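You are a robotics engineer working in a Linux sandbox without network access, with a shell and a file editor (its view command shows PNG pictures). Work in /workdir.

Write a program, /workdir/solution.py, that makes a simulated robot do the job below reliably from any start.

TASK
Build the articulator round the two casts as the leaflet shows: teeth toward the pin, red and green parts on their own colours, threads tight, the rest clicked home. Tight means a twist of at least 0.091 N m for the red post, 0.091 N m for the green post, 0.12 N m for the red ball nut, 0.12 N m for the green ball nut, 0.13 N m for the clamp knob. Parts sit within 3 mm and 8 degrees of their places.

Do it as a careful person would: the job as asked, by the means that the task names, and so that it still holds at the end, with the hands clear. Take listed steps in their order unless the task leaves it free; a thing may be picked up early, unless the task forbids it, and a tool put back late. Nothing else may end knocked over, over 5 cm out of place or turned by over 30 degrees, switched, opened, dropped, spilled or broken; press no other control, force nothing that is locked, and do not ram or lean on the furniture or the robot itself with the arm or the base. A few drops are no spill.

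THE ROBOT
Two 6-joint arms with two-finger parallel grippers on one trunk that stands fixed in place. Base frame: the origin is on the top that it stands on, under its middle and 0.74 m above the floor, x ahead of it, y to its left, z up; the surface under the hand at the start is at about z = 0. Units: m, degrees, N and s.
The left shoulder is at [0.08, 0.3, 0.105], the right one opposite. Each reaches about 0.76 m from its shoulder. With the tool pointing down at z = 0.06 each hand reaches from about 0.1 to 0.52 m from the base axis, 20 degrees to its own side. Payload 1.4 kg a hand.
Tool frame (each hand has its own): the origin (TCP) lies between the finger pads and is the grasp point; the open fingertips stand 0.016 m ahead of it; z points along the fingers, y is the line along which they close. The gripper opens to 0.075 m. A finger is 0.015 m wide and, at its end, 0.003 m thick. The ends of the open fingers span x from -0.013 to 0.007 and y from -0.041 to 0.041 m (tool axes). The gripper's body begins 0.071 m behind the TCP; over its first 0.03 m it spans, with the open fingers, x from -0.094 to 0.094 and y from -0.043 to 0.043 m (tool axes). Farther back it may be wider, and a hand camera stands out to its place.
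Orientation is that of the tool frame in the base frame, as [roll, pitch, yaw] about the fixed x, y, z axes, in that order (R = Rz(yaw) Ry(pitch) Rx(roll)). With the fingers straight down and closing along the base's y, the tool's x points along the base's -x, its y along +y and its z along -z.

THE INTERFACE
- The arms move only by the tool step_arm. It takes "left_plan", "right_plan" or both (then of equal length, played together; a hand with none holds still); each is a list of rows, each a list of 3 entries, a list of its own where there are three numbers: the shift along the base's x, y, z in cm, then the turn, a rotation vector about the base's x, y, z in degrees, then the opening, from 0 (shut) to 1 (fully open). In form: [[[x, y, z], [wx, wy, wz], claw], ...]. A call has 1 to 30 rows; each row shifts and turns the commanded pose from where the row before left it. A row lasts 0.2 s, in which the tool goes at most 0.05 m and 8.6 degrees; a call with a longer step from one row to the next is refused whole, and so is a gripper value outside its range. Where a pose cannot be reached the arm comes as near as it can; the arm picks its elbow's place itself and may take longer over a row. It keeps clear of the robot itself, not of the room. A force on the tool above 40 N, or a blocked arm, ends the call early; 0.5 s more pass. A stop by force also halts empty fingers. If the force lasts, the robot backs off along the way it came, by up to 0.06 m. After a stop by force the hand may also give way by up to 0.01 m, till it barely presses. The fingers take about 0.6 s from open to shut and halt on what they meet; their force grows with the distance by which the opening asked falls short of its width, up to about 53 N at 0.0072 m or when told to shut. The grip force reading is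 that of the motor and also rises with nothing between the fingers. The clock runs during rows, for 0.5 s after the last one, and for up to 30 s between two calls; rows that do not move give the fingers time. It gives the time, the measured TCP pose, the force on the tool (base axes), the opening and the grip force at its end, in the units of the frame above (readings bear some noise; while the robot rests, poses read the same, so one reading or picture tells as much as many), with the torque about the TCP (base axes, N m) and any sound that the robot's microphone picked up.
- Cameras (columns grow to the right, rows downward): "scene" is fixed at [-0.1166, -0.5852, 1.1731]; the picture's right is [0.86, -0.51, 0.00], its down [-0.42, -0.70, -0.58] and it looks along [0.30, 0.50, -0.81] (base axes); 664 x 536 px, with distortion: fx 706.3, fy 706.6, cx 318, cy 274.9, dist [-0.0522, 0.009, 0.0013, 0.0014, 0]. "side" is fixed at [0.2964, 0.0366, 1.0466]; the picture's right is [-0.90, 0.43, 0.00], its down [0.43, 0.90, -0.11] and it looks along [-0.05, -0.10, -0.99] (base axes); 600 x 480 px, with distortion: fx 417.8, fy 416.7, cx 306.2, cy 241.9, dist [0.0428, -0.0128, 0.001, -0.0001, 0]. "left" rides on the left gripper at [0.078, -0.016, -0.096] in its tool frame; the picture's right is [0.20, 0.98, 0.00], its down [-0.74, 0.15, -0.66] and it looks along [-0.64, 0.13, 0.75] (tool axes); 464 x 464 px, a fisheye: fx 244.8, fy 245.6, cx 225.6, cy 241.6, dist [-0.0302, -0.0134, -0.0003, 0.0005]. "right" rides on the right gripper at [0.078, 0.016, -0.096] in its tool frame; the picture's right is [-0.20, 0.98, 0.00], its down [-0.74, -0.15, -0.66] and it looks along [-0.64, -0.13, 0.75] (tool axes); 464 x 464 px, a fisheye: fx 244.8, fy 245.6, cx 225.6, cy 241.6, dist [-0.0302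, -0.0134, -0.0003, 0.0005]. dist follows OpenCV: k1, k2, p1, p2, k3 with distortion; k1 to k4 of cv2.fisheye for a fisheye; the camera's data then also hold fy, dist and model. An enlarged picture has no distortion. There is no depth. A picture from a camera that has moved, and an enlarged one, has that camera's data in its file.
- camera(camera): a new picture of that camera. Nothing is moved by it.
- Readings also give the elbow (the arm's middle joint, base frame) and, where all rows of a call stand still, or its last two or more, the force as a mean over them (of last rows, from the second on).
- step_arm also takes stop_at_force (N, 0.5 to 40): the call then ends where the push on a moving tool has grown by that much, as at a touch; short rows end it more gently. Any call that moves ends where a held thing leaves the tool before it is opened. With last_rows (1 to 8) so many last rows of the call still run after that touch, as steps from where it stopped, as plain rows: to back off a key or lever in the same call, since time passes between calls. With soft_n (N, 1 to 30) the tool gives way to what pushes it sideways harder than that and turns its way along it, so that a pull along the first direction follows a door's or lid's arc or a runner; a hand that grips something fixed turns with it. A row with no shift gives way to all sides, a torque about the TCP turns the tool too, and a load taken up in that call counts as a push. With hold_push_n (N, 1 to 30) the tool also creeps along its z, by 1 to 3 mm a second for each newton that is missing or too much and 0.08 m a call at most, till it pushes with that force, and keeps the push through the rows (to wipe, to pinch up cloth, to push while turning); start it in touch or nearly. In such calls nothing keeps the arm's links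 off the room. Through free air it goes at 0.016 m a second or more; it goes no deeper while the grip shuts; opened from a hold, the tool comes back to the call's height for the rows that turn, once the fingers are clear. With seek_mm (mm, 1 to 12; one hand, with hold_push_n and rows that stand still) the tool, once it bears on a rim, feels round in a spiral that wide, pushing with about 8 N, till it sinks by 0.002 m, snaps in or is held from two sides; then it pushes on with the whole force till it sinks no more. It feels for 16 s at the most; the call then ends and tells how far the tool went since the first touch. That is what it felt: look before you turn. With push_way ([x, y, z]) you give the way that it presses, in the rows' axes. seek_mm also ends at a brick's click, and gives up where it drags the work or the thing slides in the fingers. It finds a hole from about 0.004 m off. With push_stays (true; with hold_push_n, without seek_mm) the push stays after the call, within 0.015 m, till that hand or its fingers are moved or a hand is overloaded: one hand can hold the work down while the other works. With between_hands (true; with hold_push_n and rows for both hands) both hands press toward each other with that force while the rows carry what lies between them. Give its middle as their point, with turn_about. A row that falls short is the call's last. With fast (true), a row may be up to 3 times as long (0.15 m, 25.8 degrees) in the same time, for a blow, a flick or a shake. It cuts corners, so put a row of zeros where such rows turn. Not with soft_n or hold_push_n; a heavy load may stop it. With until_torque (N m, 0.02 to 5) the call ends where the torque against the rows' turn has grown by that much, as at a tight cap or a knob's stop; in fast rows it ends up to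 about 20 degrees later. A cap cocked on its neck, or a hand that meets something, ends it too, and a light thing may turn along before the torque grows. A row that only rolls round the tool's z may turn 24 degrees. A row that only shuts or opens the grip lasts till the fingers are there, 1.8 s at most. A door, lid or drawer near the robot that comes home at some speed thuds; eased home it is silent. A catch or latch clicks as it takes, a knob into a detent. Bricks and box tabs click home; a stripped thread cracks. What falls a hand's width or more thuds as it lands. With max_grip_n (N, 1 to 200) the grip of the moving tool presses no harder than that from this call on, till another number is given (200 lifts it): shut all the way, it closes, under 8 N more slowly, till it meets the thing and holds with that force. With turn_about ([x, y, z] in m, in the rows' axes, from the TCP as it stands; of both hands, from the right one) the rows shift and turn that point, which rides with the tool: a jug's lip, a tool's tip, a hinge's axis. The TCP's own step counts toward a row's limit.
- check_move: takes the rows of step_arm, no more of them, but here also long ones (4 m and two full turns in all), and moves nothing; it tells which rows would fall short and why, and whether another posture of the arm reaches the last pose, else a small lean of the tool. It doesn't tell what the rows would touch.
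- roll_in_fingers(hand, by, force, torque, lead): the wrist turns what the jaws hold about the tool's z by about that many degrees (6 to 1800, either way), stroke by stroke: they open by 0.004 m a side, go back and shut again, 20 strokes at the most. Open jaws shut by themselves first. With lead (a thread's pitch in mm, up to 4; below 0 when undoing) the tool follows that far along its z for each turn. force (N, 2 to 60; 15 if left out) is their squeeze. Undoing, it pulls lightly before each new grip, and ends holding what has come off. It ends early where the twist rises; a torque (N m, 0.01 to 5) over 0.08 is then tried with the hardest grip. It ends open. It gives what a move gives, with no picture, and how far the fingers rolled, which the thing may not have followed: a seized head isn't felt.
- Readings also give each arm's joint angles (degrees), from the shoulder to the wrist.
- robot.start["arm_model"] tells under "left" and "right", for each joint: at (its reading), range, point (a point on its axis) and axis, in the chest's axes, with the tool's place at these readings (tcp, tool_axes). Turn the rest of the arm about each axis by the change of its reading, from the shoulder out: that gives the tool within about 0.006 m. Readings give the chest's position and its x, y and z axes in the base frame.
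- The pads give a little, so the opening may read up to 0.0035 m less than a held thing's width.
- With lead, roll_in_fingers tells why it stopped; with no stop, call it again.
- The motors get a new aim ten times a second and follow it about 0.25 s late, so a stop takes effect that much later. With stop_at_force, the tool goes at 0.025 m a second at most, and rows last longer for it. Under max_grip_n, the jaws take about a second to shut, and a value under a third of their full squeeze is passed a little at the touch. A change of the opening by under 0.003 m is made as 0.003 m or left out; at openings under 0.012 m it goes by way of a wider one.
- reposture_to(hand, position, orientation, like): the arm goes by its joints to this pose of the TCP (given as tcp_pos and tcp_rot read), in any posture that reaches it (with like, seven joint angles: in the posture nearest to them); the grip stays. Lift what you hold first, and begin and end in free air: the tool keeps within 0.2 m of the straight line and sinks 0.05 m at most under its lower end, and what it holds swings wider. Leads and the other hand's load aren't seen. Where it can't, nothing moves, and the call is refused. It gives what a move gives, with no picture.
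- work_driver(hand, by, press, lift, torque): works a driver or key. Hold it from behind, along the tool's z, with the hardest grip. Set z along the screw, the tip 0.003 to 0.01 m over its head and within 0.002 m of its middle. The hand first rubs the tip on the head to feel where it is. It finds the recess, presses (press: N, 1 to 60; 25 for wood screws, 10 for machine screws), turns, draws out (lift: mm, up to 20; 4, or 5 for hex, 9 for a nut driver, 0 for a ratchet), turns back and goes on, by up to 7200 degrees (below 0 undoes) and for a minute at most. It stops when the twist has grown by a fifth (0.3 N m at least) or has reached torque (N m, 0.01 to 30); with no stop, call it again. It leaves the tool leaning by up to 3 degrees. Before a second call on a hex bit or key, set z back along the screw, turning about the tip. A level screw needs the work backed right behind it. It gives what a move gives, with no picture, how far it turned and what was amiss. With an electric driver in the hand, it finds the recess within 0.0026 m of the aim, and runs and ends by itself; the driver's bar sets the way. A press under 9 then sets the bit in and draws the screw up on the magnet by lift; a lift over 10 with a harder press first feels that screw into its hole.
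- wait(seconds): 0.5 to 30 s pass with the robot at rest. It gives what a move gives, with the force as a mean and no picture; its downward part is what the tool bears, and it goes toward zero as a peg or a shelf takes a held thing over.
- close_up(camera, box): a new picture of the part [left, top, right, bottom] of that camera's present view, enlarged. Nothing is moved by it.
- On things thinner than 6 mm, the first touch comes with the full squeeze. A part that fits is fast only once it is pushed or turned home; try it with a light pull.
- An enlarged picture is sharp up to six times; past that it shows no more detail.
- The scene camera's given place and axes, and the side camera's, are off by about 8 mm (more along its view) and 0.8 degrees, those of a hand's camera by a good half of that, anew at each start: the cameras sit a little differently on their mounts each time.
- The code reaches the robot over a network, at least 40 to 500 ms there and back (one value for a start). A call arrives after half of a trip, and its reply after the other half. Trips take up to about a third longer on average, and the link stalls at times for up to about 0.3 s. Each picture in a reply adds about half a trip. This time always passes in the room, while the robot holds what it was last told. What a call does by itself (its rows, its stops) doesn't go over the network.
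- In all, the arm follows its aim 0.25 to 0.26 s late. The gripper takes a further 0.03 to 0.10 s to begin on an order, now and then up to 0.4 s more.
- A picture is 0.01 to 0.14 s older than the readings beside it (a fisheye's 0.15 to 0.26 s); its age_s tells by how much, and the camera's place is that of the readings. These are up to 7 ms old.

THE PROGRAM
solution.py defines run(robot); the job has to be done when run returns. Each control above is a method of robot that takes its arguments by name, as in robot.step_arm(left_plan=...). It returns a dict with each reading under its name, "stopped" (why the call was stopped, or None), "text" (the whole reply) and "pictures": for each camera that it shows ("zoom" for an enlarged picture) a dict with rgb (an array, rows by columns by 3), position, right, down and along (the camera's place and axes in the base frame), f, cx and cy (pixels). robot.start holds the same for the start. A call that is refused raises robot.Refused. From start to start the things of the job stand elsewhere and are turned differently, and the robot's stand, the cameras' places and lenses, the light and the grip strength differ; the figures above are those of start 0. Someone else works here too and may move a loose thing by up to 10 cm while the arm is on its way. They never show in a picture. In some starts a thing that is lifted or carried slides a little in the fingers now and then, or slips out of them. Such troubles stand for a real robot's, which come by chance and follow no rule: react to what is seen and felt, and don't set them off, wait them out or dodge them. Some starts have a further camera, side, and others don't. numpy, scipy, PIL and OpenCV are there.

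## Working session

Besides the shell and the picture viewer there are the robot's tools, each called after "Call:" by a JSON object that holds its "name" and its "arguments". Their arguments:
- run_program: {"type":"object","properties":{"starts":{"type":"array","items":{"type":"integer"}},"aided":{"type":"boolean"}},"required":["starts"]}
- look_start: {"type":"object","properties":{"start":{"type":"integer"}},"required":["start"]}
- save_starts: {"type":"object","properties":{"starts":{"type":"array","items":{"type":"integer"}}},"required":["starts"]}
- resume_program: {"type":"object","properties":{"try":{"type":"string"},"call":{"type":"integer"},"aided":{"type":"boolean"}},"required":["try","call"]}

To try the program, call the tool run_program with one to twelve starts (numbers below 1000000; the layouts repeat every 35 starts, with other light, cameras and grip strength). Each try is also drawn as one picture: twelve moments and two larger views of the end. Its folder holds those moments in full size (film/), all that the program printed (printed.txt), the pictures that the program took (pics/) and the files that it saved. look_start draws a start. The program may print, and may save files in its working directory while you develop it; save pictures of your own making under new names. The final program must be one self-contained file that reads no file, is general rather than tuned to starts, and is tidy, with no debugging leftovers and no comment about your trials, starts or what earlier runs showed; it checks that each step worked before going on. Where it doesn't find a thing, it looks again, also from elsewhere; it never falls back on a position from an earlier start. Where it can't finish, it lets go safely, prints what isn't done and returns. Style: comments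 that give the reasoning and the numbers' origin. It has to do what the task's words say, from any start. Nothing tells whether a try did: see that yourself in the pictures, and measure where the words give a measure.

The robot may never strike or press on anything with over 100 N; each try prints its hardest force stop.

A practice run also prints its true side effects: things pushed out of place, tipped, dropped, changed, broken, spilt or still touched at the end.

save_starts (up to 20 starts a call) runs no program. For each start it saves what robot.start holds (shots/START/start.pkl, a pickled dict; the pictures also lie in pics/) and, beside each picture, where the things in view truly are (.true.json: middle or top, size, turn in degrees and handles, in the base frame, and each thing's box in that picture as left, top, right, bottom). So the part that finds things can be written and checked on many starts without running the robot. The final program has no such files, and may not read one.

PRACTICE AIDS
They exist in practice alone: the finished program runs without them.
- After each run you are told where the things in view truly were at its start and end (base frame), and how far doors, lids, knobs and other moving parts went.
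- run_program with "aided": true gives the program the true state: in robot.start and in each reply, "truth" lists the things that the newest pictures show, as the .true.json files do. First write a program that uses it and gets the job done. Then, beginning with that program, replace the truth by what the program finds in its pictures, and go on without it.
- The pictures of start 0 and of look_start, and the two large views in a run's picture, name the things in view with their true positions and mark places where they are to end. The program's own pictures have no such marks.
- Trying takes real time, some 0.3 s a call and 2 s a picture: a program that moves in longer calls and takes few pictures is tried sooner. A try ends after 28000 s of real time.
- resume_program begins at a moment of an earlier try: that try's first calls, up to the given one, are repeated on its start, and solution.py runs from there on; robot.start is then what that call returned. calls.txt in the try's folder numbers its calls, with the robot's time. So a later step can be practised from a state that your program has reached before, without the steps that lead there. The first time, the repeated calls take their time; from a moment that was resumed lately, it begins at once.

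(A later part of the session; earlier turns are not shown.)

```bash
cd /workdir && cat src/00_head.py src/10_geom.py src/20_kin.py
```

```text
"""Builds the dental articulator of the leaflet with two soft arms."""
import math

import cv2
import numpy as np
from scipy import ndimage
from scipy.spatial import ConvexHull
from scipy.spatial.transform import Rotation

MM = 0.001
DEG = math.pi / 180
X, Y, Z = np.eye(3)


# ======================================================================================
# Poses. A pose is a 4 x 4 matrix; lengths are metres and angles radians.
# ======================================================================================

def unit(v):
    v = np.asarray(v, float)
    return v / np.maximum(np.linalg.norm(v, axis=-1, keepdims=True), 1e-12)


def rot(vector):
    """Rotation matrix of a rotation vector."""
    return cv2.Rodrigues(np.asarray(vector, float))[0]


def rotvec(matrix):
    return Rotation.from_matrix(matrix[:3, :3]).as_rotvec()


def pose(place=(0, 0, 0), rotation=None):
    T = np.eye(4)
    T[:3, 3] = place
    if rotation is not None:
        T[:3, :3] = rotation
    return T


def inv(T):
    return pose(-T[:3, :3].T @ T[:3, 3], T[:3, :3].T)


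def apply(T, points):
    return np.asarray(points, float) @ T[:3, :3].T + T[:3, 3]


def shifted(T, shift):
    return pose(T[:3, 3] + shift, T[:3, :3])


def nudged(T, step):
    """T shifted by step[:3] and turned about its own origin by step[3:], both in outer axes."""
    return pose(T[:3, 3] + step[:3], rot(step[3:]) @ T[:3, :3])


def difference(A, B):
    """The step that nudges B onto A."""
    return np.r_[A[:3, 3] - B[:3, 3], rotvec(A[:3, :3] @ B[:3, :3].T)]


def angle_between(a, b):
    return math.atan2(np.linalg.norm(np.cross(a, b)), np.dot(a, b))


def swing(a, b):
    """The smallest rotation that takes direction a to direction b."""
    axis = np.cross(a, b)
    if np.linalg.norm(axis) < 1e-9:
        axis = np.cross(a, X if abs(a[0]) < 0.9 else Y)
    return rot(unit(axis) * angle_between(a, b))


def yaw_of(T):
    return math.atan2(T[1, 0], T[0, 0])


def wrapped(angle):
    return (angle + math.pi) % (2 * math.pi) - math.pi


# ======================================================================================
# Arm geometry, worked out from the joint axes in robot.start["arm_model"]. The left arm is the
# mirror image of the right one, so its joints 1, 5 and 6 are counted the other way round here.
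# ======================================================================================

SIDES = ("left", "right")
ARM_BASE = {"left": np.array([0.06, 0.3, 0.105]), "right": np.array([0.06, -0.3, 0.105])}
SHOULDER_OUT, UPPER_ARM, FOREARM, WRIST = 0.02, 0.264, 0.25224, 0.074
FOREARM_KINK = 13.76 * DEG
TCP_FROM_WRIST = np.array([0.044, 0.0, 0.1663])        # the fingers stand beside the roll axis
JOINT_LOW = np.array([-148, -88, 2, -88, -88, -118]) * DEG
JOINT_HIGH = np.array([148, 118, 175, 88, 88, 118]) * DEG
TOOL_DOWN = np.diag([-1.0, 1.0, -1.0])


def link_frames(side, q):
    """Poses of the upper arm, forearm, wrist link, wrist centre and tool."""
    turn = rot(Z * q[0])
    place = ARM_BASE[side] + turn @ (SHOULDER_OUT * X)
    frames = []
    for lean, length in ((q[1], UPPER_ARM), (q[1] + q[2] - FOREARM_KINK, FOREARM),
                         (q[1] + q[2] + q[3], WRIST)):
        axes = turn @ rot(Y * lean)
        frames.append(pose(place, axes))
        place = place + axes[:, 2] * length
    axes = axes @ rot(X * q[4])
    frames.append(pose(place, axes))
    axes = axes @ rot(Z * q[5])
    return frames + [pose(place + axes @ TCP_FROM_WRIST, axes)]


def forward(side, q):
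    return link_frames(side, q)[-1]


def jacobian(side, q):
    """Shift and turn of the TCP for a turn of each joint."""
    upper, fore, wrist, centre, tool = link_frames(side, q)
    points = np.array([ARM_BASE[side]] + [T[:3, 3] for T in (upper, fore, wrist, centre, centre)])
    axes = np.array([Z, upper[:3, 1], upper[:3, 1], upper[:3, 1], centre[:3, 0], centre[:3, 2]])
    return np.vstack([np.cross(axes, tool[:3, 3] - points).T, axes.T])


def inverse(side, T):
    """Joint angles (elbow up) for one tool pose or a stack of them; NaN beyond the arm's length."""
    R = T[..., :3, :3]
    w = T[..., :3, 3] - R @ TCP_FROM_WRIST - ARM_BASE[side]
    q1 = np.arctan2(w[..., 1], w[..., 0])
    c, s = np.cos(q1)[..., None], np.sin(q1)[..., None]
    out, across = c * R[..., 0, :] + s * R[..., 1, :], c * R[..., 1, :] - s * R[..., 0, :]
    lean = np.arctan2(out[..., 2], R[..., 2, 2]) % (2 * math.pi)
    r = np.hypot(w[..., 0], w[..., 1]) - SHOULDER_OUT - WRIST * np.sin(lean)
    h = w[..., 2] - WRIST * np.cos(lean)
    with np.errstate(invalid="ignore"):
        bend = np.arccos((r * r + h * h - UPPER_ARM ** 2 - FOREARM ** 2) / (2 * UPPER_ARM * FOREARM))
    q2 = np.arctan2(r, h) - np.arctan2(FOREARM * np.sin(bend), UPPER_ARM + FOREARM * np.cos(bend))
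    q3 = bend + FOREARM_KINK
    return np.stack([q1, q2, q3, lean - q2 - q3, -np.arcsin(np.clip(across[..., 2], -1, 1)),
                     np.arctan2(across[..., 0], across[..., 1])], -1)


def joint_room(q):
    """How far the tightest joint is from its end; negative for a pose out of reach."""
    return np.nan_to_num(np.minimum(q - JOINT_LOW, JOINT_HIGH - q).min(-1), nan=-1.0)
```

```bash
cd /workdir && cat src/30_shape.py src/32_parts.py src/40_view.py
```

```text
# ======================================================================================
# Shapes: edges to look for in pictures, and convex pieces that hide things and collide.
# ======================================================================================

# Colour classes. NONE stands for whatever lies behind a part, ANY for a surface of no fixed look.
NONE, ANY, BLUE, RED, GREEN, ORANGE, YELLOW, WOOD, BLACK, WHITE, STEEL = range(11)
# Hue, its half width (degrees) and the least saturation of the painted classes, from close-ups.
PAINTS = {BLUE: (213, 24, 0.17), RED: (358, 16, 0.30), GREEN: (138, 32, 0.25),
          ORANGE: (19, 11, 0.33), YELLOW: (46, 12, 0.28), WOOD: (30, 14, 0.17)}
EDGE_STEP = 1.0                                         # mm between two samples of an edge


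def mirrored(half):
    """A whole outline, anticlockwise, from its right half listed front to back."""
    return list(half) + [(-x, y) for x, y in reversed(half)]


def octagon(half_x, half_y, cut):
    return mirrored([(half_x - cut, -half_y), (half_x, cut - half_y), (half_x, half_y - cut),
                     (half_x - cut, half_y)])


def circle(radius, count):
    angles = np.arange(count) * 2 * math.pi / count
    return radius * np.c_[np.cos(angles), np.sin(angles)]


def at_height(outline, z):
    return np.c_[np.asarray(outline, float), np.full(len(outline), z)]


class Shape:
    """Built in millimetres by the methods below, then turned to metres by finish()."""

    def __init__(self):
        self.points, self.tangents = [], []
        self.cones, self.balls = [], []                 # their outlines depend on the viewpoint
        self.corners, self.colours = [], []             # one entry for each convex piece

    def piece(self, corners, colour):
        self.corners.append(np.asarray(corners, float))
        self.colours.append(colour)

    def edge(self, a, b):
        length = np.linalg.norm(b - a)
        count = max(1, round(length / EDGE_STEP))
        self.points.append(a + np.outer((np.arange(count) + 0.5) / count, b - a))
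        self.tangents.append(np.tile((b - a) / length, (count, 1)))

    def loop(self, corners):
        for a, b in zip(corners, np.roll(corners, -1, 0)):
            self.edge(a, b)

    def ring(self, radius, z, at=(0, 0)):
        around = circle(1, max(12, round(2 * math.pi * radius / EDGE_STEP)))
        self.points.append(at_height(around * radius + at, z))
        self.tangents.append(at_height(around[:, ::-1] * (-1, 1), 0))

    def slab(self, outline, low, high, colour, convex=None, top=None):
        """An upright prism. convex lists corner numbers that cut a hollow outline into convex
        pieces; top is the outline of the upper face where the walls lean."""
        under, over = at_height(outline, low), at_height(outline if top is None else top, high)
        self.loop(under)
        self.loop(over)
        for a, b in zip(under, over):
            self.edge(a, b)
        for numbers in convex or [list(range(len(outline)))]:
            self.piece(np.r_[under[numbers], over[numbers]], colour)

    def lathe(self, profile, colour, at=(0, 0)):
        """A convex solid of revolution through the (radius, z) points of profile."""
        for radius, z in profile:
            self.ring(radius, z, at)
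        self.cones += [(*at, *a, *b) for a, b in zip(profile, profile[1:])]
        sides = 20 if max(radius for radius, _ in profile) > 5 else 10
        self.piece(np.vstack([at_height(circle(radius, sides) + at, z) for radius, z in profile]), colour)

    def peg(self, radius, low, high, at=(0, 0), colour=STEEL, chamfer=1.0):
        self.lathe([(radius, low), (radius, high - chamfer), (radius - chamfer, high)], colour, at)

    def ball(self, radius, z, colour):
        self.balls.append((0, 0, z, radius))
        self.piece(np.vstack([at_height(circle(radius * math.cos(a), 12), z + radius * math.sin(a))
                              for a in np.radians([-75, -45, -15, 15, 45, 75])]), colour)

    def spot(self, radius, z, at=(0, 0), colour=ANY):
        """A painted disc or the mouth of a hole in a level face."""
        self.ring(radius, z, at)
        self.piece(np.vstack([at_height(circle(radius, 12) + at, z + d) for d in (-0.05, 0.05)]), colour)

    def finish(self):
        self.points = np.vstack(self.points) * MM
        self.tangents = np.vstack(self.tangents)
        self.cones = np.reshape(self.cones, (-1, 6)) * MM
        self.balls = np.reshape(self.balls, (-1, 4)) * MM
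        self.corners = [corners * MM for corners in self.corners]
        self.colours = np.array(self.colours)
        planes = []
        for corners in self.corners:
            faces = ConvexHull(corners).equations
            planes.append(faces[np.unique(faces.round(5) + 0.0, axis=0, return_index=True)[1]])
        self.planes = np.vstack(planes).astype(np.float32)
        self.first_plane = np.cumsum([0] + [len(p) for p in planes[:-1]])
        everything = np.vstack(self.corners)
        self.hull = everything[ConvexHull(everything).vertices]
        self.low, self.high = everything.min(0), everything.max(0)
        self.middle = (self.low + self.high) / 2
        self.radius = np.linalg.norm(self.hull - self.middle, axis=1).max()
        return self

    def outline(self, eye):
        """Points and directions of all edges, with the limbs of round pieces as seen from eye."""
        points, tangents = [self.points], [self.tangents]
        for x, y, r0, z0, r1, z1 in self.cones:
            slope = (r1 - r0) / (z1 - z0)
            cosine = (r0 + slope * (eye[2] - z0)) / max(math.hypot(eye[0] - x, eye[1] - y), 1e-9)
            count = round(abs(z1 - z0) / (EDGE_STEP * MM))
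            if abs(cosine) < 1 and count > 1:
                for sign in (-1, 1):
                    angle = math.atan2(eye[1] - y, eye[0] - x) + sign * math.acos(cosine)
                    c, s = math.cos(angle), math.sin(angle)
                    a, b = np.array([[x + r0 * c, y + r0 * s, z0], [x + r1 * c, y + r1 * s, z1]])
                    points.append(a + np.outer((np.arange(count) + 0.5) / count, b - a))
                    tangents.append(np.tile(unit(b - a), (count, 1)))
        for *centre, radius in self.balls:
            sight = eye - centre
            sine = radius / np.linalg.norm(sight)
            axes, around = swing(Z, unit(sight)), circle(1, 36)
            points.append(centre + radius * at_height(around * math.sqrt(1 - sine ** 2), sine) @ axes.T)
            tangents.append(at_height(around[:, ::-1] * (-1, 1), 0) @ axes.T)
        return np.vstack(points), np.vstack(tangents)

    def cast(self, eye, rays):
        """For each ray eye + t * ray, the t at which it first meets the shape (or inf), and the piece."""
        closing = self.planes[:, :3] @ rays.T.astype(np.float32)
        closing[closing == 0] = 1e-12
        t = -(self.planes[:, :3] @ eye + self.planes[:, 3]).astype(np.float32)[:, None] / closing
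        enter = np.maximum.reduceat(np.where(closing < 0, t, -np.inf), self.first_plane)
        leave = np.minimum.reduceat(np.where(closing > 0, t, np.inf), self.first_plane)
        enter[(enter >= leave) | (enter < 0)] = np.inf
        return enter.min(0), enter.argmin(0)

    def distance(self, points):
        """Signed distance of points from the shape; it errs on the near side beyond corners."""
        heights = self.planes[:, :3] @ points.T.astype(np.float32) + self.planes[:, 3:]
        return np.maximum.reduceat(heights, self.first_plane).min(0)


# The parts, measured in enlarged pictures. Each has z up as it sits in the finished articulator,
# its origin in its lowest face, x toward the green side and y toward the hinge.

def lower_frame():
    s = Shape()
    s.slab(mirrored([(16, -80), (36, -30), (36, 28), (64, 40), (64, 70)]), 0, 15, BLUE,
           convex=[[0, 1, 2, 7, 8, 9], [2, 3, 4, 5, 6, 7]])
    for x, colour in ((-50, RED), (50, GREEN)):
        s.spot(11.5, 15, (x, 56), colour)
        s.peg(3, 15, 27, (x, 56))
        s.peg(2.5, 15, 22, (x * 0.42, 0))
    s.peg(4, 15, 21, (0, -64), chamfer=1.5)
    return s.finish()


# ======================================================================================
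# Pictures, and fitting shapes to them by their edges.
# ======================================================================================

def ramp(value, low, high):
    return np.clip((value - low) / (high - low), 0, 1)


def sample(image, u, v):
    """Bilinear samples of an image at two equally shaped 2-D arrays of pixel places."""
    return cv2.remap(image, u.astype(np.float32), v.astype(np.float32), cv2.INTER_LINEAR,
                     borderMode=cv2.BORDER_REPLICATE)


def neutral_colour(rgb):
    """The colour that this camera gives to grey: the bench fills most of a whole picture."""
    pixels = rgb.reshape(-1, 3)[::7].astype(float)
    pixels = pixels[pixels.mean(1) > np.percentile(pixels.mean(1), 55)]
    return np.median(pixels / pixels.mean(1, keepdims=True), 0)


class Node:
    """A pose that a fit may change, held to its first value by the standard deviations in spread
    (three shifts, three turns, or their whole covariance). Without spread it is fixed."""

    def __init__(self, T, spread=None):
        self.T = self.prior = T
        self.information = None
        if spread is not None:
            spread = np.asarray(spread, float)
            self.information = np.diag(spread ** -2.0) if spread.ndim == 1 else np.linalg.inv(spread)
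        self.covariance = None


def chained(nodes):
    T = np.eye(4)
    for node in nodes:
        T = T @ node.T
    return T


class Body:
    """A shape at the end of a chain of nodes. One that is not sought only hides others."""

    def __init__(self, shape, *nodes, sought=True):
        self.shape, self.nodes, self.sought = shape, nodes, sought

    @property
    def T(self):
        return chained(self.nodes)


class View:
    """A picture without distortion, from a camera at the end of a chain of nodes."""

    def __init__(self, rgb, focal, centre, nodes, neutral):
        self.focal, self.centre, self.nodes = focal, np.asarray(centre, float), nodes
        self.size = np.array(rgb.shape[1::-1])
        self.image = cv2.GaussianBlur(rgb.astype(np.float32), (0, 0), 0.7) / np.float32(neutral)
        self.maps = {}

    @property
    def T(self):
        return chained(self.nodes)

    def project(self, points):
        local = apply(inv(self.T), points)
        return self.centre + self.focal * local[..., :2] / np.maximum(local[..., 2:], 1e-3)

    def rays(self, pixels):
        """Directions through pixels, scaled to unit depth."""
        flat = (np.asarray(pixels) - self.centre) / self.focal
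        return np.concatenate([flat, np.ones_like(flat[..., :1])], -1) @ self.T[:3, :3].T

    def on_level(self, pixels, z):
        rays, eye = self.rays(pixels), self.T[:3, 3]
        return eye + rays * ((z - eye[2]) / np.minimum(rays[..., 2:], -1e-6))

    def shows(self, pixels, border=3):
        return ((pixels >= border) & (pixels < self.size - 1 - border)).all(-1)

    def likeness(self, colour):
        """How well each pixel suits a colour class, from 0 to 1."""
        if not self.maps:
            hue, saturation, value = cv2.split(cv2.cvtColor(self.image, cv2.COLOR_RGB2HSV))
            # Grain gives dark pixels a false colour, so their saturation counts for less.
            self.maps["hsv"] = hue, saturation * value / (value + 10), value
        if colour not in self.maps:
            hue, saturation, value = self.maps["hsv"]
            if colour in PAINTS:
                middle, width, least = PAINTS[colour]
                off = np.abs((hue - middle + 180) % 360 - 180)
                like = ramp(off, 1.5 * width, 0.8 * width) * ramp(saturation, 0.7 * least, 1.3 * least)
            elif colour in (BLACK, WHITE, STEEL):
                like = ramp(saturation, 0.34, 0.18)
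            else:
                like = np.ones_like(hue)
            self.maps[colour] = like.astype(np.float32)
        return self.maps[colour]


def first_hit(bodies, eye, rays):
    """Depth, colour class and body number of what each ray meets first."""
    depth = np.full(len(rays), np.inf)
    colour, number = np.full(len(rays), NONE), np.full(len(rays), -1)
    directions = unit(rays)
    for n, body in enumerate(bodies):
        T, shape = body.T, body.shape
        middle = apply(T, shape.middle) - eye
        near = np.flatnonzero(middle @ middle - (directions @ middle) ** 2 < shape.radius ** 2)
        if len(near):
            t, piece = shape.cast((eye - T[:3, 3]) @ T[:3, :3], rays[near] @ T[:3, :3])
            nearer = t < depth[near]
            which = near[nearer]
            depth[which], colour[which], number[which] = t[nearer], shape.colours[piece[nearer]], n
    return depth, colour, number


class Edges:
    """Samples, a few pixels apart, of the edges of one body that a view should show."""

    BESIDE = 2.5                                        # px: past the blur of an edge

    def __init__(self, view, body, bodies, spacing=5.0):
        self.view, self.body = view, body
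        T, camera = body.T, view.T
        eye = camera[:3, 3]
        points, tangents = body.shape.outline((eye - T[:3, 3]) @ T[:3, :3])
        world = apply(T, points)
        pixels = view.project(world)
        along = view.project(world + tangents @ T[:3, :3].T * EDGE_STEP * MM) - pixels
        length = np.linalg.norm(along, axis=1)
        depth = (world - eye) @ camera[:3, 2]
        keep = np.diff(np.floor(np.cumsum(np.minimum(length, spacing)) / spacing), prepend=0) > 0
        keep = np.flatnonzero(keep & view.shows(pixels) & (depth > 0.02))
        met = first_hit(bodies, eye, view.rays(pixels[keep]))[0]
        keep = keep[met > depth[keep] - 0.7 * MM]
        self.points, self.pixels = points[keep], pixels[keep]
        self.normals = unit(along[keep][:, ::-1] * (1, -1))
        beside = np.r_[self.pixels - self.BESIDE * self.normals, self.pixels + self.BESIDE * self.normals]
        met, colour, number = (a.reshape(2, -1) for a in first_hit(bodies, eye, view.rays(beside)))
        self.colours = colour
        # Where only the shading changes, the light may well hide the edge.
        self.plain = (colour[0] != colour[1]) | (np.abs(np.diff(np.minimum(met, 9), axis=0)[0]) > 6 * MM)

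    def measure(self, reach):
        """Keeps the three best steps in the picture along each normal, within reach pixels."""
        view, count = self.view, len(self.points)
        if not count:
            self.offsets = self.quality = np.zeros((0, 3))
            return
        steps = np.arange(-reach - 2, reach + 3)
        u, v = (self.pixels[:, k, None] + self.normals[:, k, None] * steps for k in (0, 1))
        du, dv = -1.5 * self.normals[:, 1:], 1.5 * self.normals[:, :1]
        before, profile, after = (sample(view.image, u + k * du, v + k * dv) for k in (-1, 0, 1))
        sideways = np.linalg.norm(after - before, axis=2)[:, 1:-1] * 2 / 3
        profile = (before + profile + after) / 3
        slope = np.linalg.norm(profile[:, 2:] - profile[:, :-2], axis=2)
        contrast = slope / (profile[:, 1:-1].mean(2) + 30)
        quality = contrast ** 2 / (contrast ** 2 + 0.09 ** 2)       # grain alone gives about 0.03
        quality *= ramp(sideways / (slope + 1e-6), 1.0, 0.45)
        u, v = u[:, 1:-1], v[:, 1:-1]
        for side, sign in ((0, -1), (1, 1)):
            du, dv = (sign * self.BESIDE * self.normals[:, k, None] for k in (0, 1))
            own, other = self.colours[side], self.colours[1 - side]
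            for colour in set(own.tolist()) - {NONE, ANY}:
                rows = own == colour
                quality[rows] *= 0.15 + 0.85 * sample(view.likeness(colour), (u + du)[rows], (v + dv)[rows])
                rows &= other == NONE
                if colour in PAINTS and rows.any():                 # an outline has that paint on one side only
                    quality[rows] *= 1 - 0.7 * sample(view.likeness(colour), (u - du)[rows], (v - dv)[rows])
        left, here, right = slope[:, :-2], slope[:, 1:-1], slope[:, 2:]
        quality = quality[:, 1:-1] * ((here >= left) & (here > right))
        offsets = steps[2:-2] + 0.5 * (right - left) / np.maximum(2 * here - left - right, 1e-6)
        best = np.argsort(-quality * np.exp(-0.5 * (steps[2:-2] / reach) ** 2), 1)[:, :3]
        self.quality = np.take_along_axis(quality, best, 1)
        self.offsets = np.take_along_axis(offsets, best, 1).clip(-reach - 1, reach + 1)

    def misses(self, tolerance):
        """For the present poses: world points, their misses in pixels, and how far to trust these."""
        world = apply(self.body.T, self.points)
        moved = ((self.view.project(world) - self.pixels) * self.normals).sum(1)
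        misses = self.offsets - moved[:, None]
        trust = self.quality / (1 + (misses / tolerance) ** 2) ** 2
        best = trust.argmax(1)[:, None]
        return world, np.take_along_axis(misses, best, 1)[:, 0], np.take_along_axis(trust, best, 1)[:, 0]

    def support(self, tolerance=2.0):
        """How much of the edges that must show was found, and how much there is of them."""
        weight = np.where(self.plain, 1.0, 0.25)
        return weight @ self.misses(tolerance)[2], weight.sum()


def fit(scenes, reach=12, rounds=None):
    """Moves the free nodes till the bodies' edges lie on those in the pictures. scenes lists pairs
    of a view and its bodies. Returns, for each sought body's shape and last node, the share of its
    edges that was found and the number of samples."""
    free = []
    for view, bodies in scenes:
        for nodes in [view.nodes] + [body.nodes for body in bodies]:
            free += [n for n in nodes if n.information is not None and n not in free]
    column = {node: 6 * k for k, node in enumerate(free)}
    reaches = [reach]
    while reaches[-1] > 4:
        reaches.append(max(4, reaches[-1] // 2))
    for reach in rounds or reaches + [3]:
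        sets = [Edges(view, body, bodies, 5.0 if reach < 10 else 7.0)
                for view, bodies in scenes for body in bodies if body.sought]
        for edges in sets:
            edges.measure(reach)
        for tolerance in (0.8 * reach, 0.55 * reach, 0.4 * reach, 0.4 * reach) if free else ():
            normal, pull = np.zeros((6 * len(free),) * 2), np.zeros(6 * len(free))
            for node, k in column.items():
                normal[k:k + 6, k:k + 6] = node.information
                pull[k:k + 6] = node.information @ difference(node.prior, node.T)
            for edges in sets:
                if len(edges.points):
                    world, miss, trust = edges.misses(tolerance)
                    rows = pixel_motion(edges, world, column)
                    # Neighbouring samples err alike, so each counts as if it were good to a pixel at best.
                    weighted = rows.T * (trust * np.where(edges.plain, 1, 0.6) / max(1, 0.5 * tolerance) ** 2)
                    normal += weighted @ rows
                    pull += weighted @ miss
            covariance = np.linalg.inv(normal)
            step = covariance @ pull
            for node, k in column.items():
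                node.T, node.covariance = nudged(node.T, step[k:k + 6]), covariance[k:k + 6, k:k + 6]
    totals = {}
    for edges in sets:
        key = edges.body.nodes[-1]
        totals[key] = totals.get(key, 0) + np.array(edges.support())
    return {key: (found / max(count, 1), count) for key, (found, count) in totals.items()}


def pixel_motion(edges, world, column):
    """How far each edge sample moves along its normal for a nudge of each free node."""
    camera = edges.view.T
    local = apply(inv(camera), world)
    across = (edges.normals * local[:, :2]).sum(1) / local[:, 2]
    gradient = (np.c_[edges.normals, -across] * (edges.view.focal / local[:, 2:])) @ camera[:3, :3].T
    rows = np.zeros((len(world), 6 * len(column)))
    for nodes, sign in ((edges.body.nodes, 1), (edges.view.nodes, -1)):
        outer = np.eye(4)
        for node in nodes:
            inner = outer @ node.T
            if node in column:
                k = column[node]
                rows[:, k:k + 3] += sign * gradient @ outer[:3, :3]
                rows[:, k + 3:k + 6] += sign * np.cross(world - inner[:3, 3], gradient) @ outer[:3, :3]
            outer = inner
    return rows
```

```bash
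cd /workdir && for f in dev/build.py dev/simple.py dev/dbg.py dev/shapefit.py dev/cam.py dev/mont.py dev/lay.py dev/cal3.py dev/sf1.py solution.py; do echo "## $f"; cat $f; done; nproc; free -g
```

```text
## dev/build.py
import glob,sys
txt=''.join(open(f).read() for f in sorted(glob.glob('/workdir/src/*.py')))
open('/workdir/dev/core.py','w').write(txt.rstrip('\n')+'\n')
if len(sys.argv)>1 and sys.argv[1]=='final': open('/workdir/solution.py','w').write(txt.rstrip('\n')+'\n')
## dev/simple.py
# early experiment helper: joint-space moves with tracked command
from core import *
import cam as C, pickle
def readq(r,side):
    a=np.radians(np.array(r[side+'_joint angles']))[[0,1,3,4,5,6]];a[4]-=np.pi/2
    if side=='left': a[[0,4,5]]*=-1
    return a
def readT(r,side):
    return pose(r[side+'_tcp_pos'],Rotation.from_euler('xyz',r[side+'_tcp_rot'],degrees=True).as_matrix())
class Arm:
    def __init__(s,robot,side):
        s.robot,s.side=robot,side;s.r=robot.start;s.cmd=readT(s.r,side);s.open=1.
        s.lens=robot.start['pictures'].get(side)
    def rows(s,Ts):
        out=[]
        for T in Ts:
            d=difference(T,s.cmd);out.append([list(d[:3]*100),list(d[3:]/DEG),s.open]);s.cmd=T
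        return out
    def send(s,rows,**k):
        for i in range(0,len(rows),30):
            s.r=s.robot.step_arm(**{s.side+'_plan':rows[i:i+30]},**k)
            if s.r['stopped'] or 'out of reach' in s.r['text']: print('STOP',s.r['stopped'],[l for l in s.r['text'].split('\n') if 'reach' in l])
        return s.r
    def qpath(s,q,v=0.03,w=6*DEG):
        q0=inverse(s.side,s.cmd);n=1
        while True:
            Ts=[forward(s.side,q0+(q-q0)*i/n) for i in range(n+1)]
            d=np.array([difference(b,a) for a,b in zip(Ts,Ts[1:])])
            if np.linalg.norm(d[:,:3],axis=1).max()<v and np.linalg.norm(d[:,3:],axis=1).max()<w: return Ts[1:]
            n+=1
    def goq(s,q,hold=1,**k): return s.send(s.rows(s.qpath(q)+[forward(s.side,q)]*hold),**k)
    def line(s,T,v=0.03,w=6*DEG,hold=1,**k):
        d=difference(T,s.cmd);n=int(max(np.linalg.norm(d[:3])/v,np.linalg.norm(d[3:])/w))+1
        return s.send(s.rows([nudged(s.cmd,d*(i+1)/n) for i in range(n)]+[T]*hold),**k)
    def T(s): return readT(s.r,s.side)
    def q(s): return inverse(s.side,s.T())
    def camT(s,T=None):
        g=1 if s.side=='right' else -1
        R=np.array([[-g*0.2029,0.9792,0],[-0.7385,-g*0.1531,-0.6567],[-0.643,-g*0.1332,0.7542]]).T
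        u,_,v=np.linalg.svd(R)
        return (s.T() if T is None else T)@pose([0.0783,g*0.0162,-0.0963],u@v)
    def zoom(s,pts,margin=8):
        T=s.camT();c=dict(s.lens,position=T[:3,3],right=T[:3,0],down=T[:3,1],along=T[:3,2])
        uv=C.project(c,pts);lo=np.clip(uv.min(0)-margin,0,440);hi=np.clip(uv.max(0)+margin,20,463)
        return s.robot.close_up(camera=s.side,box=[int(lo[0]),int(lo[1]),int(hi[0]),int(hi[1])])['pictures']['zoom']
## dev/dbg.py
from core import *
import pickle
np.set_printoptions(precision=2,suppress=True,linewidth=200)
def picT(p):
    R=np.c_[p['right'],p['down'],p['along']];u,_,v=np.linalg.svd(R);return pose(p['position'],u@v)
def mkview(p,nodes=None,neutral=None):
    return View(p['rgb'],p['f'],(p['cx'],p['cy']),nodes or (Node(picT(p)),),neutral_colour(p['rgb']) if neutral is None else neutral)
def overlay(view,bodies,scale=2,all_=False,text=None):
    im=cv2.resize(np.clip(view.image,0,255).astype(np.uint8)[...,::-1],None,fx=scale,fy=scale,interpolation=cv2.INTER_CUBIC)
    for b in bodies:
        if not(b.sought or all_): continue
        e=Edges(view,b,bodies,4.0);e.measure(3)
        if not len(e.points): continue
        tr=e.misses(2.0)[2]
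        for p,t,pl in zip(e.pixels,tr,e.plain):
            c=(0,255,0) if t>0.4 else ((0,0,255) if pl else (0,200,255))
            cv2.circle(im,tuple(int(round(x*8)) for x in (p+0.5)*scale-0.5),8,c,-1,cv2.LINE_AA,3)
    if text: cv2.putText(im,text,(3,16),0,0.55,(0,0,0),3);cv2.putText(im,text,(3,16),0,0.55,(255,255,255),1)
    return im
def sheet(ims,cols,path='/workdir/tmp/m.png',size=None):
    if size: ims=[cv2.resize(i,None,fx=size/max(i.shape[:2]),fy=size/max(i.shape[:2]),interpolation=cv2.INTER_AREA) for i in ims]
    h=max(i.shape[0] for i in ims);w=max(i.shape[1] for i in ims)
    ims=[cv2.copyMakeBorder(i,0,h-i.shape[0],0,w-i.shape[1],0) for i in ims]
    while len(ims)%cols: ims.append(ims[0]*0)
    cv2.imwrite(path,np.vstack([np.hstack(ims[i:i+cols]) for i in range(0,len(ims),cols)]))
## dev/shapefit.py
from dbg import *
from scipy.spatial import cKDTree
def shapefit(build,p,sig,items,iters=6,verbose=True,reach=4):
    """items: list of (view, chain nodes for body, occluders); p dict of params, sig dict of prior sd"""
    p=dict(p);p0=dict(p);names=list(sig)
    for it in range(iters):
        sh=build(**p);H=np.diag([sig[n]**-2. for n in names]);g=H@np.array([p0[n]-p[n] for n in names])
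        pert={}
        for n in names: pert[n]=[(d,build(**dict(p,**{n:p[n]+d}))) for d in(0.02,-0.02)]
        sc=[]
        for v,nodes,occ in items:
            b=Body(sh,*nodes);r=fit([(v,[b]+occ)],rounds=[reach,3]);sc.append(r[nodes[-1]][0])
            e=Edges(v,b,[b]+occ,2.5);e.measure(reach)
            if len(e.points)<10: continue
            w,miss,tr=e.misses(1.5 if it>1 else 2.5)
            free=[n for n in list(v.nodes)+list(nodes) if n.information is not None];col={n:6*i for i,n in enumerate(free)}
            A=pixel_motion(e,w,col);T=b.T;eye=(v.T[:3,3]-T[:3,3])@T[:3,:3];P=sh.outline(eye)[0];idx=cKDTree(P).query(e.points)[1]
            B=np.zeros((len(w),len(names)))
            for k,n in enumerate(names):
                for d,s2 in pert[n]:
                    P2=s2.outline(eye)[0]
                    if len(P2)==len(P) and abs(P2-P).max()<0.3*MM:
                        B[:,k]=((v.project(apply(T,P2[idx]))-v.project(w))*e.normals).sum(1)/d;break
            N=(A.T*tr)@A;pa=(A.T*tr)@miss
            for n,k in col.items(): N[k:k+6,k:k+6]+=n.information;pa[k:k+6]+=n.information@difference(n.prior,n.T)
            C=(B.T*tr)@A;Ni=np.linalg.inv(N)
            H+=(B.T*tr)@B-C@Ni@C.T;g+=(B.T*tr)@miss-C@Ni@pa
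        d=np.linalg.solve(H,g)
        for n,x in zip(names,d): p[n]+=float(np.clip(x*1.3,-1,1))
    sd=np.sqrt(np.diag(np.linalg.inv(H)))
    if verbose: print(' '.join(f'{n}={p[n]:.2f}({s:.2f})' for n,s in zip(names,sd)),'| score',np.round(np.sort(sc),2)[[0,len(sc)//2,-1]])
    return p
## dev/cam.py
import numpy as np, cv2, json
def load(path):
    j=json.load(open(path[:-4]+'.json')); j['rgb']=cv2.imread(path)[...,::-1].copy()
    for k in ('position','right','down','along'): j[k]=np.array(j[k],float)
    return j
def project(c,P):
    P=np.asarray(P,float)-c['position']
    x=P@c['right'];y=P@c['down'];z=P@c['along']
    m=c.get('model')
    if m=='fisheye':
        r=np.hypot(x,y);th=np.arctan2(r,z);k=c['dist'];t2=th*th
        s=th*(1+t2*(k[0]+t2*(k[1]+t2*(k[2]+t2*k[3]))))/np.maximum(r,1e-9)
        u,v=x*s,y*s
    else:
        u,v=x/z,y/z
        if m=='radial':
            k1,k2,p1,p2,k3=c['dist'];r2=u*u+v*v;g=1+r2*(k1+r2*(k2+r2*k3))
            u,v=u*g+2*p1*u*v+p2*(r2+2*u*u),v*g+p1*(r2+2*v*v)+2*p2*u*v
    return np.stack([c['cx']+c['f']*u,c['cy']+c.get('fy',c['f'])*v],-1)
def ortho(c,x0,x1,y0,y1,res,z=0):
    xs=np.arange(x1,x0,-res);ys=np.arange(y1,y0,-res)
    X,Y=np.meshgrid(xs,ys,indexing='ij')
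    uv=project(c,np.stack([X,Y,np.full_like(X,z)],-1)).astype(np.float32)
    return cv2.remap(c['rgb'],uv[...,0],uv[...,1],cv2.INTER_CUBIC)
## dev/mont.py
import cv2,sys,numpy as np
# usage: mont.py out cols size files...
out,cols,size=sys.argv[1],int(sys.argv[2]),int(sys.argv[3]);fs=sys.argv[4:]
ims=[]
for f in fs:
    im=cv2.imread(f);s=size/max(im.shape[:2]);im=cv2.resize(im,None,fx=s,fy=s,interpolation=cv2.INTER_AREA if s<1 else cv2.INTER_CUBIC)
    cv2.putText(im,f.split('/')[-1][:-4],(3,14),0,0.5,(0,0,0),3);cv2.putText(im,f.split('/')[-1][:-4],(3,14),0,0.5,(0,255,255),1);ims.append(im)
h=max(i.shape[0] for i in ims);w=max(i.shape[1] for i in ims)
ims=[cv2.copyMakeBorder(i,0,h-i.shape[0],0,w-i.shape[1],0) for i in ims]
while len(ims)%cols: ims.append(ims[0]*0)
cv2.imwrite(out,np.vstack([np.hstack(ims[i:i+cols]) for i in range(0,len(ims),cols)]))
## dev/lay.py
import json,glob,collections,numpy as np
rows=collections.defaultdict(list)
for s in range(35):
    th={}
    for f in glob.glob(f'shots/{s}/pics/*.true.json'):
        for t in json.load(open(f))['things']:
            th[(t['name'],tuple(t['centre']))]=t
    for (n,c),t in th.items(): rows[n].append((s,c,t['yaw'],t['tilt'],t['size'],t['foot_top_z']))
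for n,v in rows.items():
    print(n,len(v),set(tuple(x[4]) for x in v))
    print('   '+' '.join(f"{x[0]}:({x[1][0]*1000:.0f},{x[1][1]*1000:.0f},{x[1][2]*1000:.0f}|{x[2]:.0f}"+(f",T{x[3]}" if x[3] else '')+')' for x in v))
## dev/cal3.py
import sys; sys.path.insert(0,'/workdir/dev')
from dbg import *
from scipy.optimize import least_squares
O=pickle.load(open('/workdir/tmp/cal2.pkl','rb'))
def grav(side,q):
    fr=link_frames(side,q);J=[]
    pts=[(1.4,apply(fr[0],[0,0,.13]),1),(1.0,apply(fr[1],[0,0,.13]),2),(.45,apply(fr[2],[-.03,0,.06]),3),(.4,apply(fr[3],[0,0,.01]),4),(.6,apply(fr[4],[-.035,0,-.08]),5)]
    P=[ARM_BASE[side]]+[T[:3,3] for T in(fr[0],fr[1],fr[2],fr[3],fr[3])];A=[Z,fr[0][:3,1],fr[0][:3,1],fr[0][:3,1],fr[3][:3,0],fr[3][:3,2]]
    return np.array([sum(np.cross(p-P[j],-Z*9.81*m)@A[j] for m,p,l in pts if l>=j) for j in range(6)])
for s in (28,63):
  for side in SIDES:
    D=[o for o in O if o['s']==s and o['side']==side]
    for o in D: o['g']=grav(side,o['q']);o['W']=np.linalg.cholesky(np.linalg.inv(o['cov']+np.diag([.0003]*3+[.05*DEG]*3)**2)).T;o['m']=inv(o['tool'])@o['T0']
    def res(x,mode,raw=False):
        out=[]
        for o in D:
            dq=x[:6].copy()
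            if 'd' in mode: dq+=x[12:18]*np.sign(o['qc']-o['q0'])
            if 'g' in mode: dq+=x[18:24]*o['g']
            if 's' in mode: dq+=x[24:30]*np.tanh(o['g']/0.1)
            if 'k' in mode: dq+=x[30:36]*(o['q']-np.array([0,0,1.6,1.2,0,0]))
            T=forward(side,o['q']+dq)@nudged(o['m'],x[6:12])
            d=difference(o['T'],T);out.append(d if raw else o['W']@d)
        return np.array(out) if raw else np.r_[np.concatenate(out),x/np.r_[[.1]*6,[.005]*3,[.01]*3,[.05]*24]]
    for mode in ('','d','g','s','k','dgsk'):
        r=least_squares(res,np.zeros(36),args=(mode,),loss='soft_l1');x=r.x;e=res(x,mode,True)
        print(s,side,mode,'cost %.0f'%r.cost,'dq',x[:6]/DEG,'mount',x[6:9]/MM,x[9:12]/DEG,'rms',e[:,:3].std(0)/MM,e[:,3:].std(0)/DEG)
        for k,i in zip('dgsk',(12,18,24,30)):
            if k in mode: print('       ',k,x[i:i+6]/DEG)
## dev/sf1.py
import sys,time; sys.path.insert(0,'/workdir/dev')
from shapefit import *
def build(h=15,a=16,b=36,c=-30,d=28,e=40,sy=56,sx=50,dx=21,dy=0,py=-64,rs=11.5,hs=27,hd=22,hp=21,W=64,back=70):
    s = Shape()
    s.slab(mirrored([(a, -80), (b, c), (b, d), (W, e), (W, back)]), 0, h, BLUE,convex=[[0, 1, 2, 7, 8, 9], [2, 3, 4, 5, 6, 7]])
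    for g, colour in ((-1, RED), (1, GREEN)):
        s.spot(rs, h, (g*sx, sy), colour);s.peg(3, h, hs, (g*sx, sy));s.peg(2.5, h, hd, (g*dx, dy))
    s.peg(4, h, hp, (0, py), chamfer=1.5)
    return s.finish()
O=pickle.load(open('/workdir/tmp/cal1.pkl','rb'));L=pickle.load(open('/workdir/runs/007_start28/log.pkl','rb'))+pickle.load(open('/workdir/runs/007_start63/log.pkl','rb'))
items=[]
for o,l in zip(O,L):
    cam=Node(o['T'],[.02]*3+[6*DEG]*3);items.append((mkview(l['pic'],(cam,)),(Node(l['F']@pose([0,0.005,0])),),[]))
import inspect
p={k:v.default for k,v in inspect.signature(build).parameters.items()}
p=shapefit(build,p,{k:2. for k in p if k!='W'},items[::2],iters=8)
sh=build(**p)
for o,(v,n,_) in zip(O,items):
    fit([(v,[Body(sh,*n)])],rounds=[5,3,3]);o['T']=v.nodes[0].T;o['cov']=v.nodes[0].covariance
pickle.dump(O,open('/workdir/tmp/cal2.pkl','wb'))
## solution.py
import sys; sys.path.insert(0,'/workdir/dev')
from simple import *
DQ={'left':np.array([-1.1,-0.3,1.2,-2.3,-0.8,4.0])*DEG,'right':np.array([-0.45,0.3,1.2,-0.1,1.1,2.7])*DEG}
def lens_px(lens,p):
    return C.project(dict(lens,position=np.zeros(3),right=X,down=Y,along=Z),p)
def zoom(a,pts):
    T=a.camT(forward(a.side,a.q()+DQ[a.side]));p=apply(inv(T),pts)
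    if (p[:,2]<0.03).any(): return None
    u=p[:,:2]/p[:,2:];lo,hi=u.min(0),u.max(0);m=(lo+hi)/2
    if m[1]>0.08 or np.hypot(*m)>1.15: return None
    c=lens_px(a.lens,np.r_[m,1]);h=max(hi-lo)/2*245/(1+m@m)*0.95
    h=max(h,14)
    if min(c-h)<0 or max(c+h)>463: return None
    return a.robot.close_up(camera=a.side,box=[int(c[0]-h),int(c[1]-h),int(c[0]+h),int(c[1]+h)])['pictures']['zoom']
def run(robot):
    th=list(robot.start['truth'])+[dict(name='support pin',centre=[0.265,-0.095,0.006],size=[.04,.04,.04],yaw=0,tilt=90)]
    log=[];rng=np.random.default_rng(2)
    for side in SIDES:
        a=Arm(robot,side);home=inverse(side,a.cmd);g=1 if side=='right' else -1
        for qq in ([55,-25,115,65,0,0],[35,0,90,75,0,100],[35,5,90,70,0,-100],[0,10,85,75,0,0],[55,10,85,75,0,0],[70,-30,125,30,0,20],[10,-35,130,30,0,-20],[25,5,85,80,15,110],[0,-10,100,70,0,60]):
            q=np.array(qq)*DEG*[g,1,1,1,g,g]
            if min(t[2,3] for t in a.qpath(q))<0.1: print('low',qq);continue
            q0=a.q();a.goq(q,hold=2);pics={}
            cp=a.camT()[:3,3]
            for i,t in enumerate(th):
                c=np.array(t['centre']);r=max(t['size'])*0.55+0.012
                if np.linalg.norm(c-cp)>(0.36 if i else 0.45): continue
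                hz=t['size'][2]/2+.008
                if t['size'][2]>0.07: r=0.02
                p=zoom(a,c+np.array([[r*np.cos(w),r*np.sin(w),z] for w in np.arange(8)*np.pi/4 for z in(-hz,hz)]))
                if p is not None: pics[i]=p
            log.append(dict(side=side,q0=q0,q=a.q(),pics=pics));print(side,qq,list(pics))
        home[2]-=5*DEG;a.goq(home)
    pickle.dump((th,log),open('parts.pkl','wb'))
2
               total        used        free      shared  buff/cache   available
Mem:               3           0           3           0           0           3
Swap:              0           0           0
```

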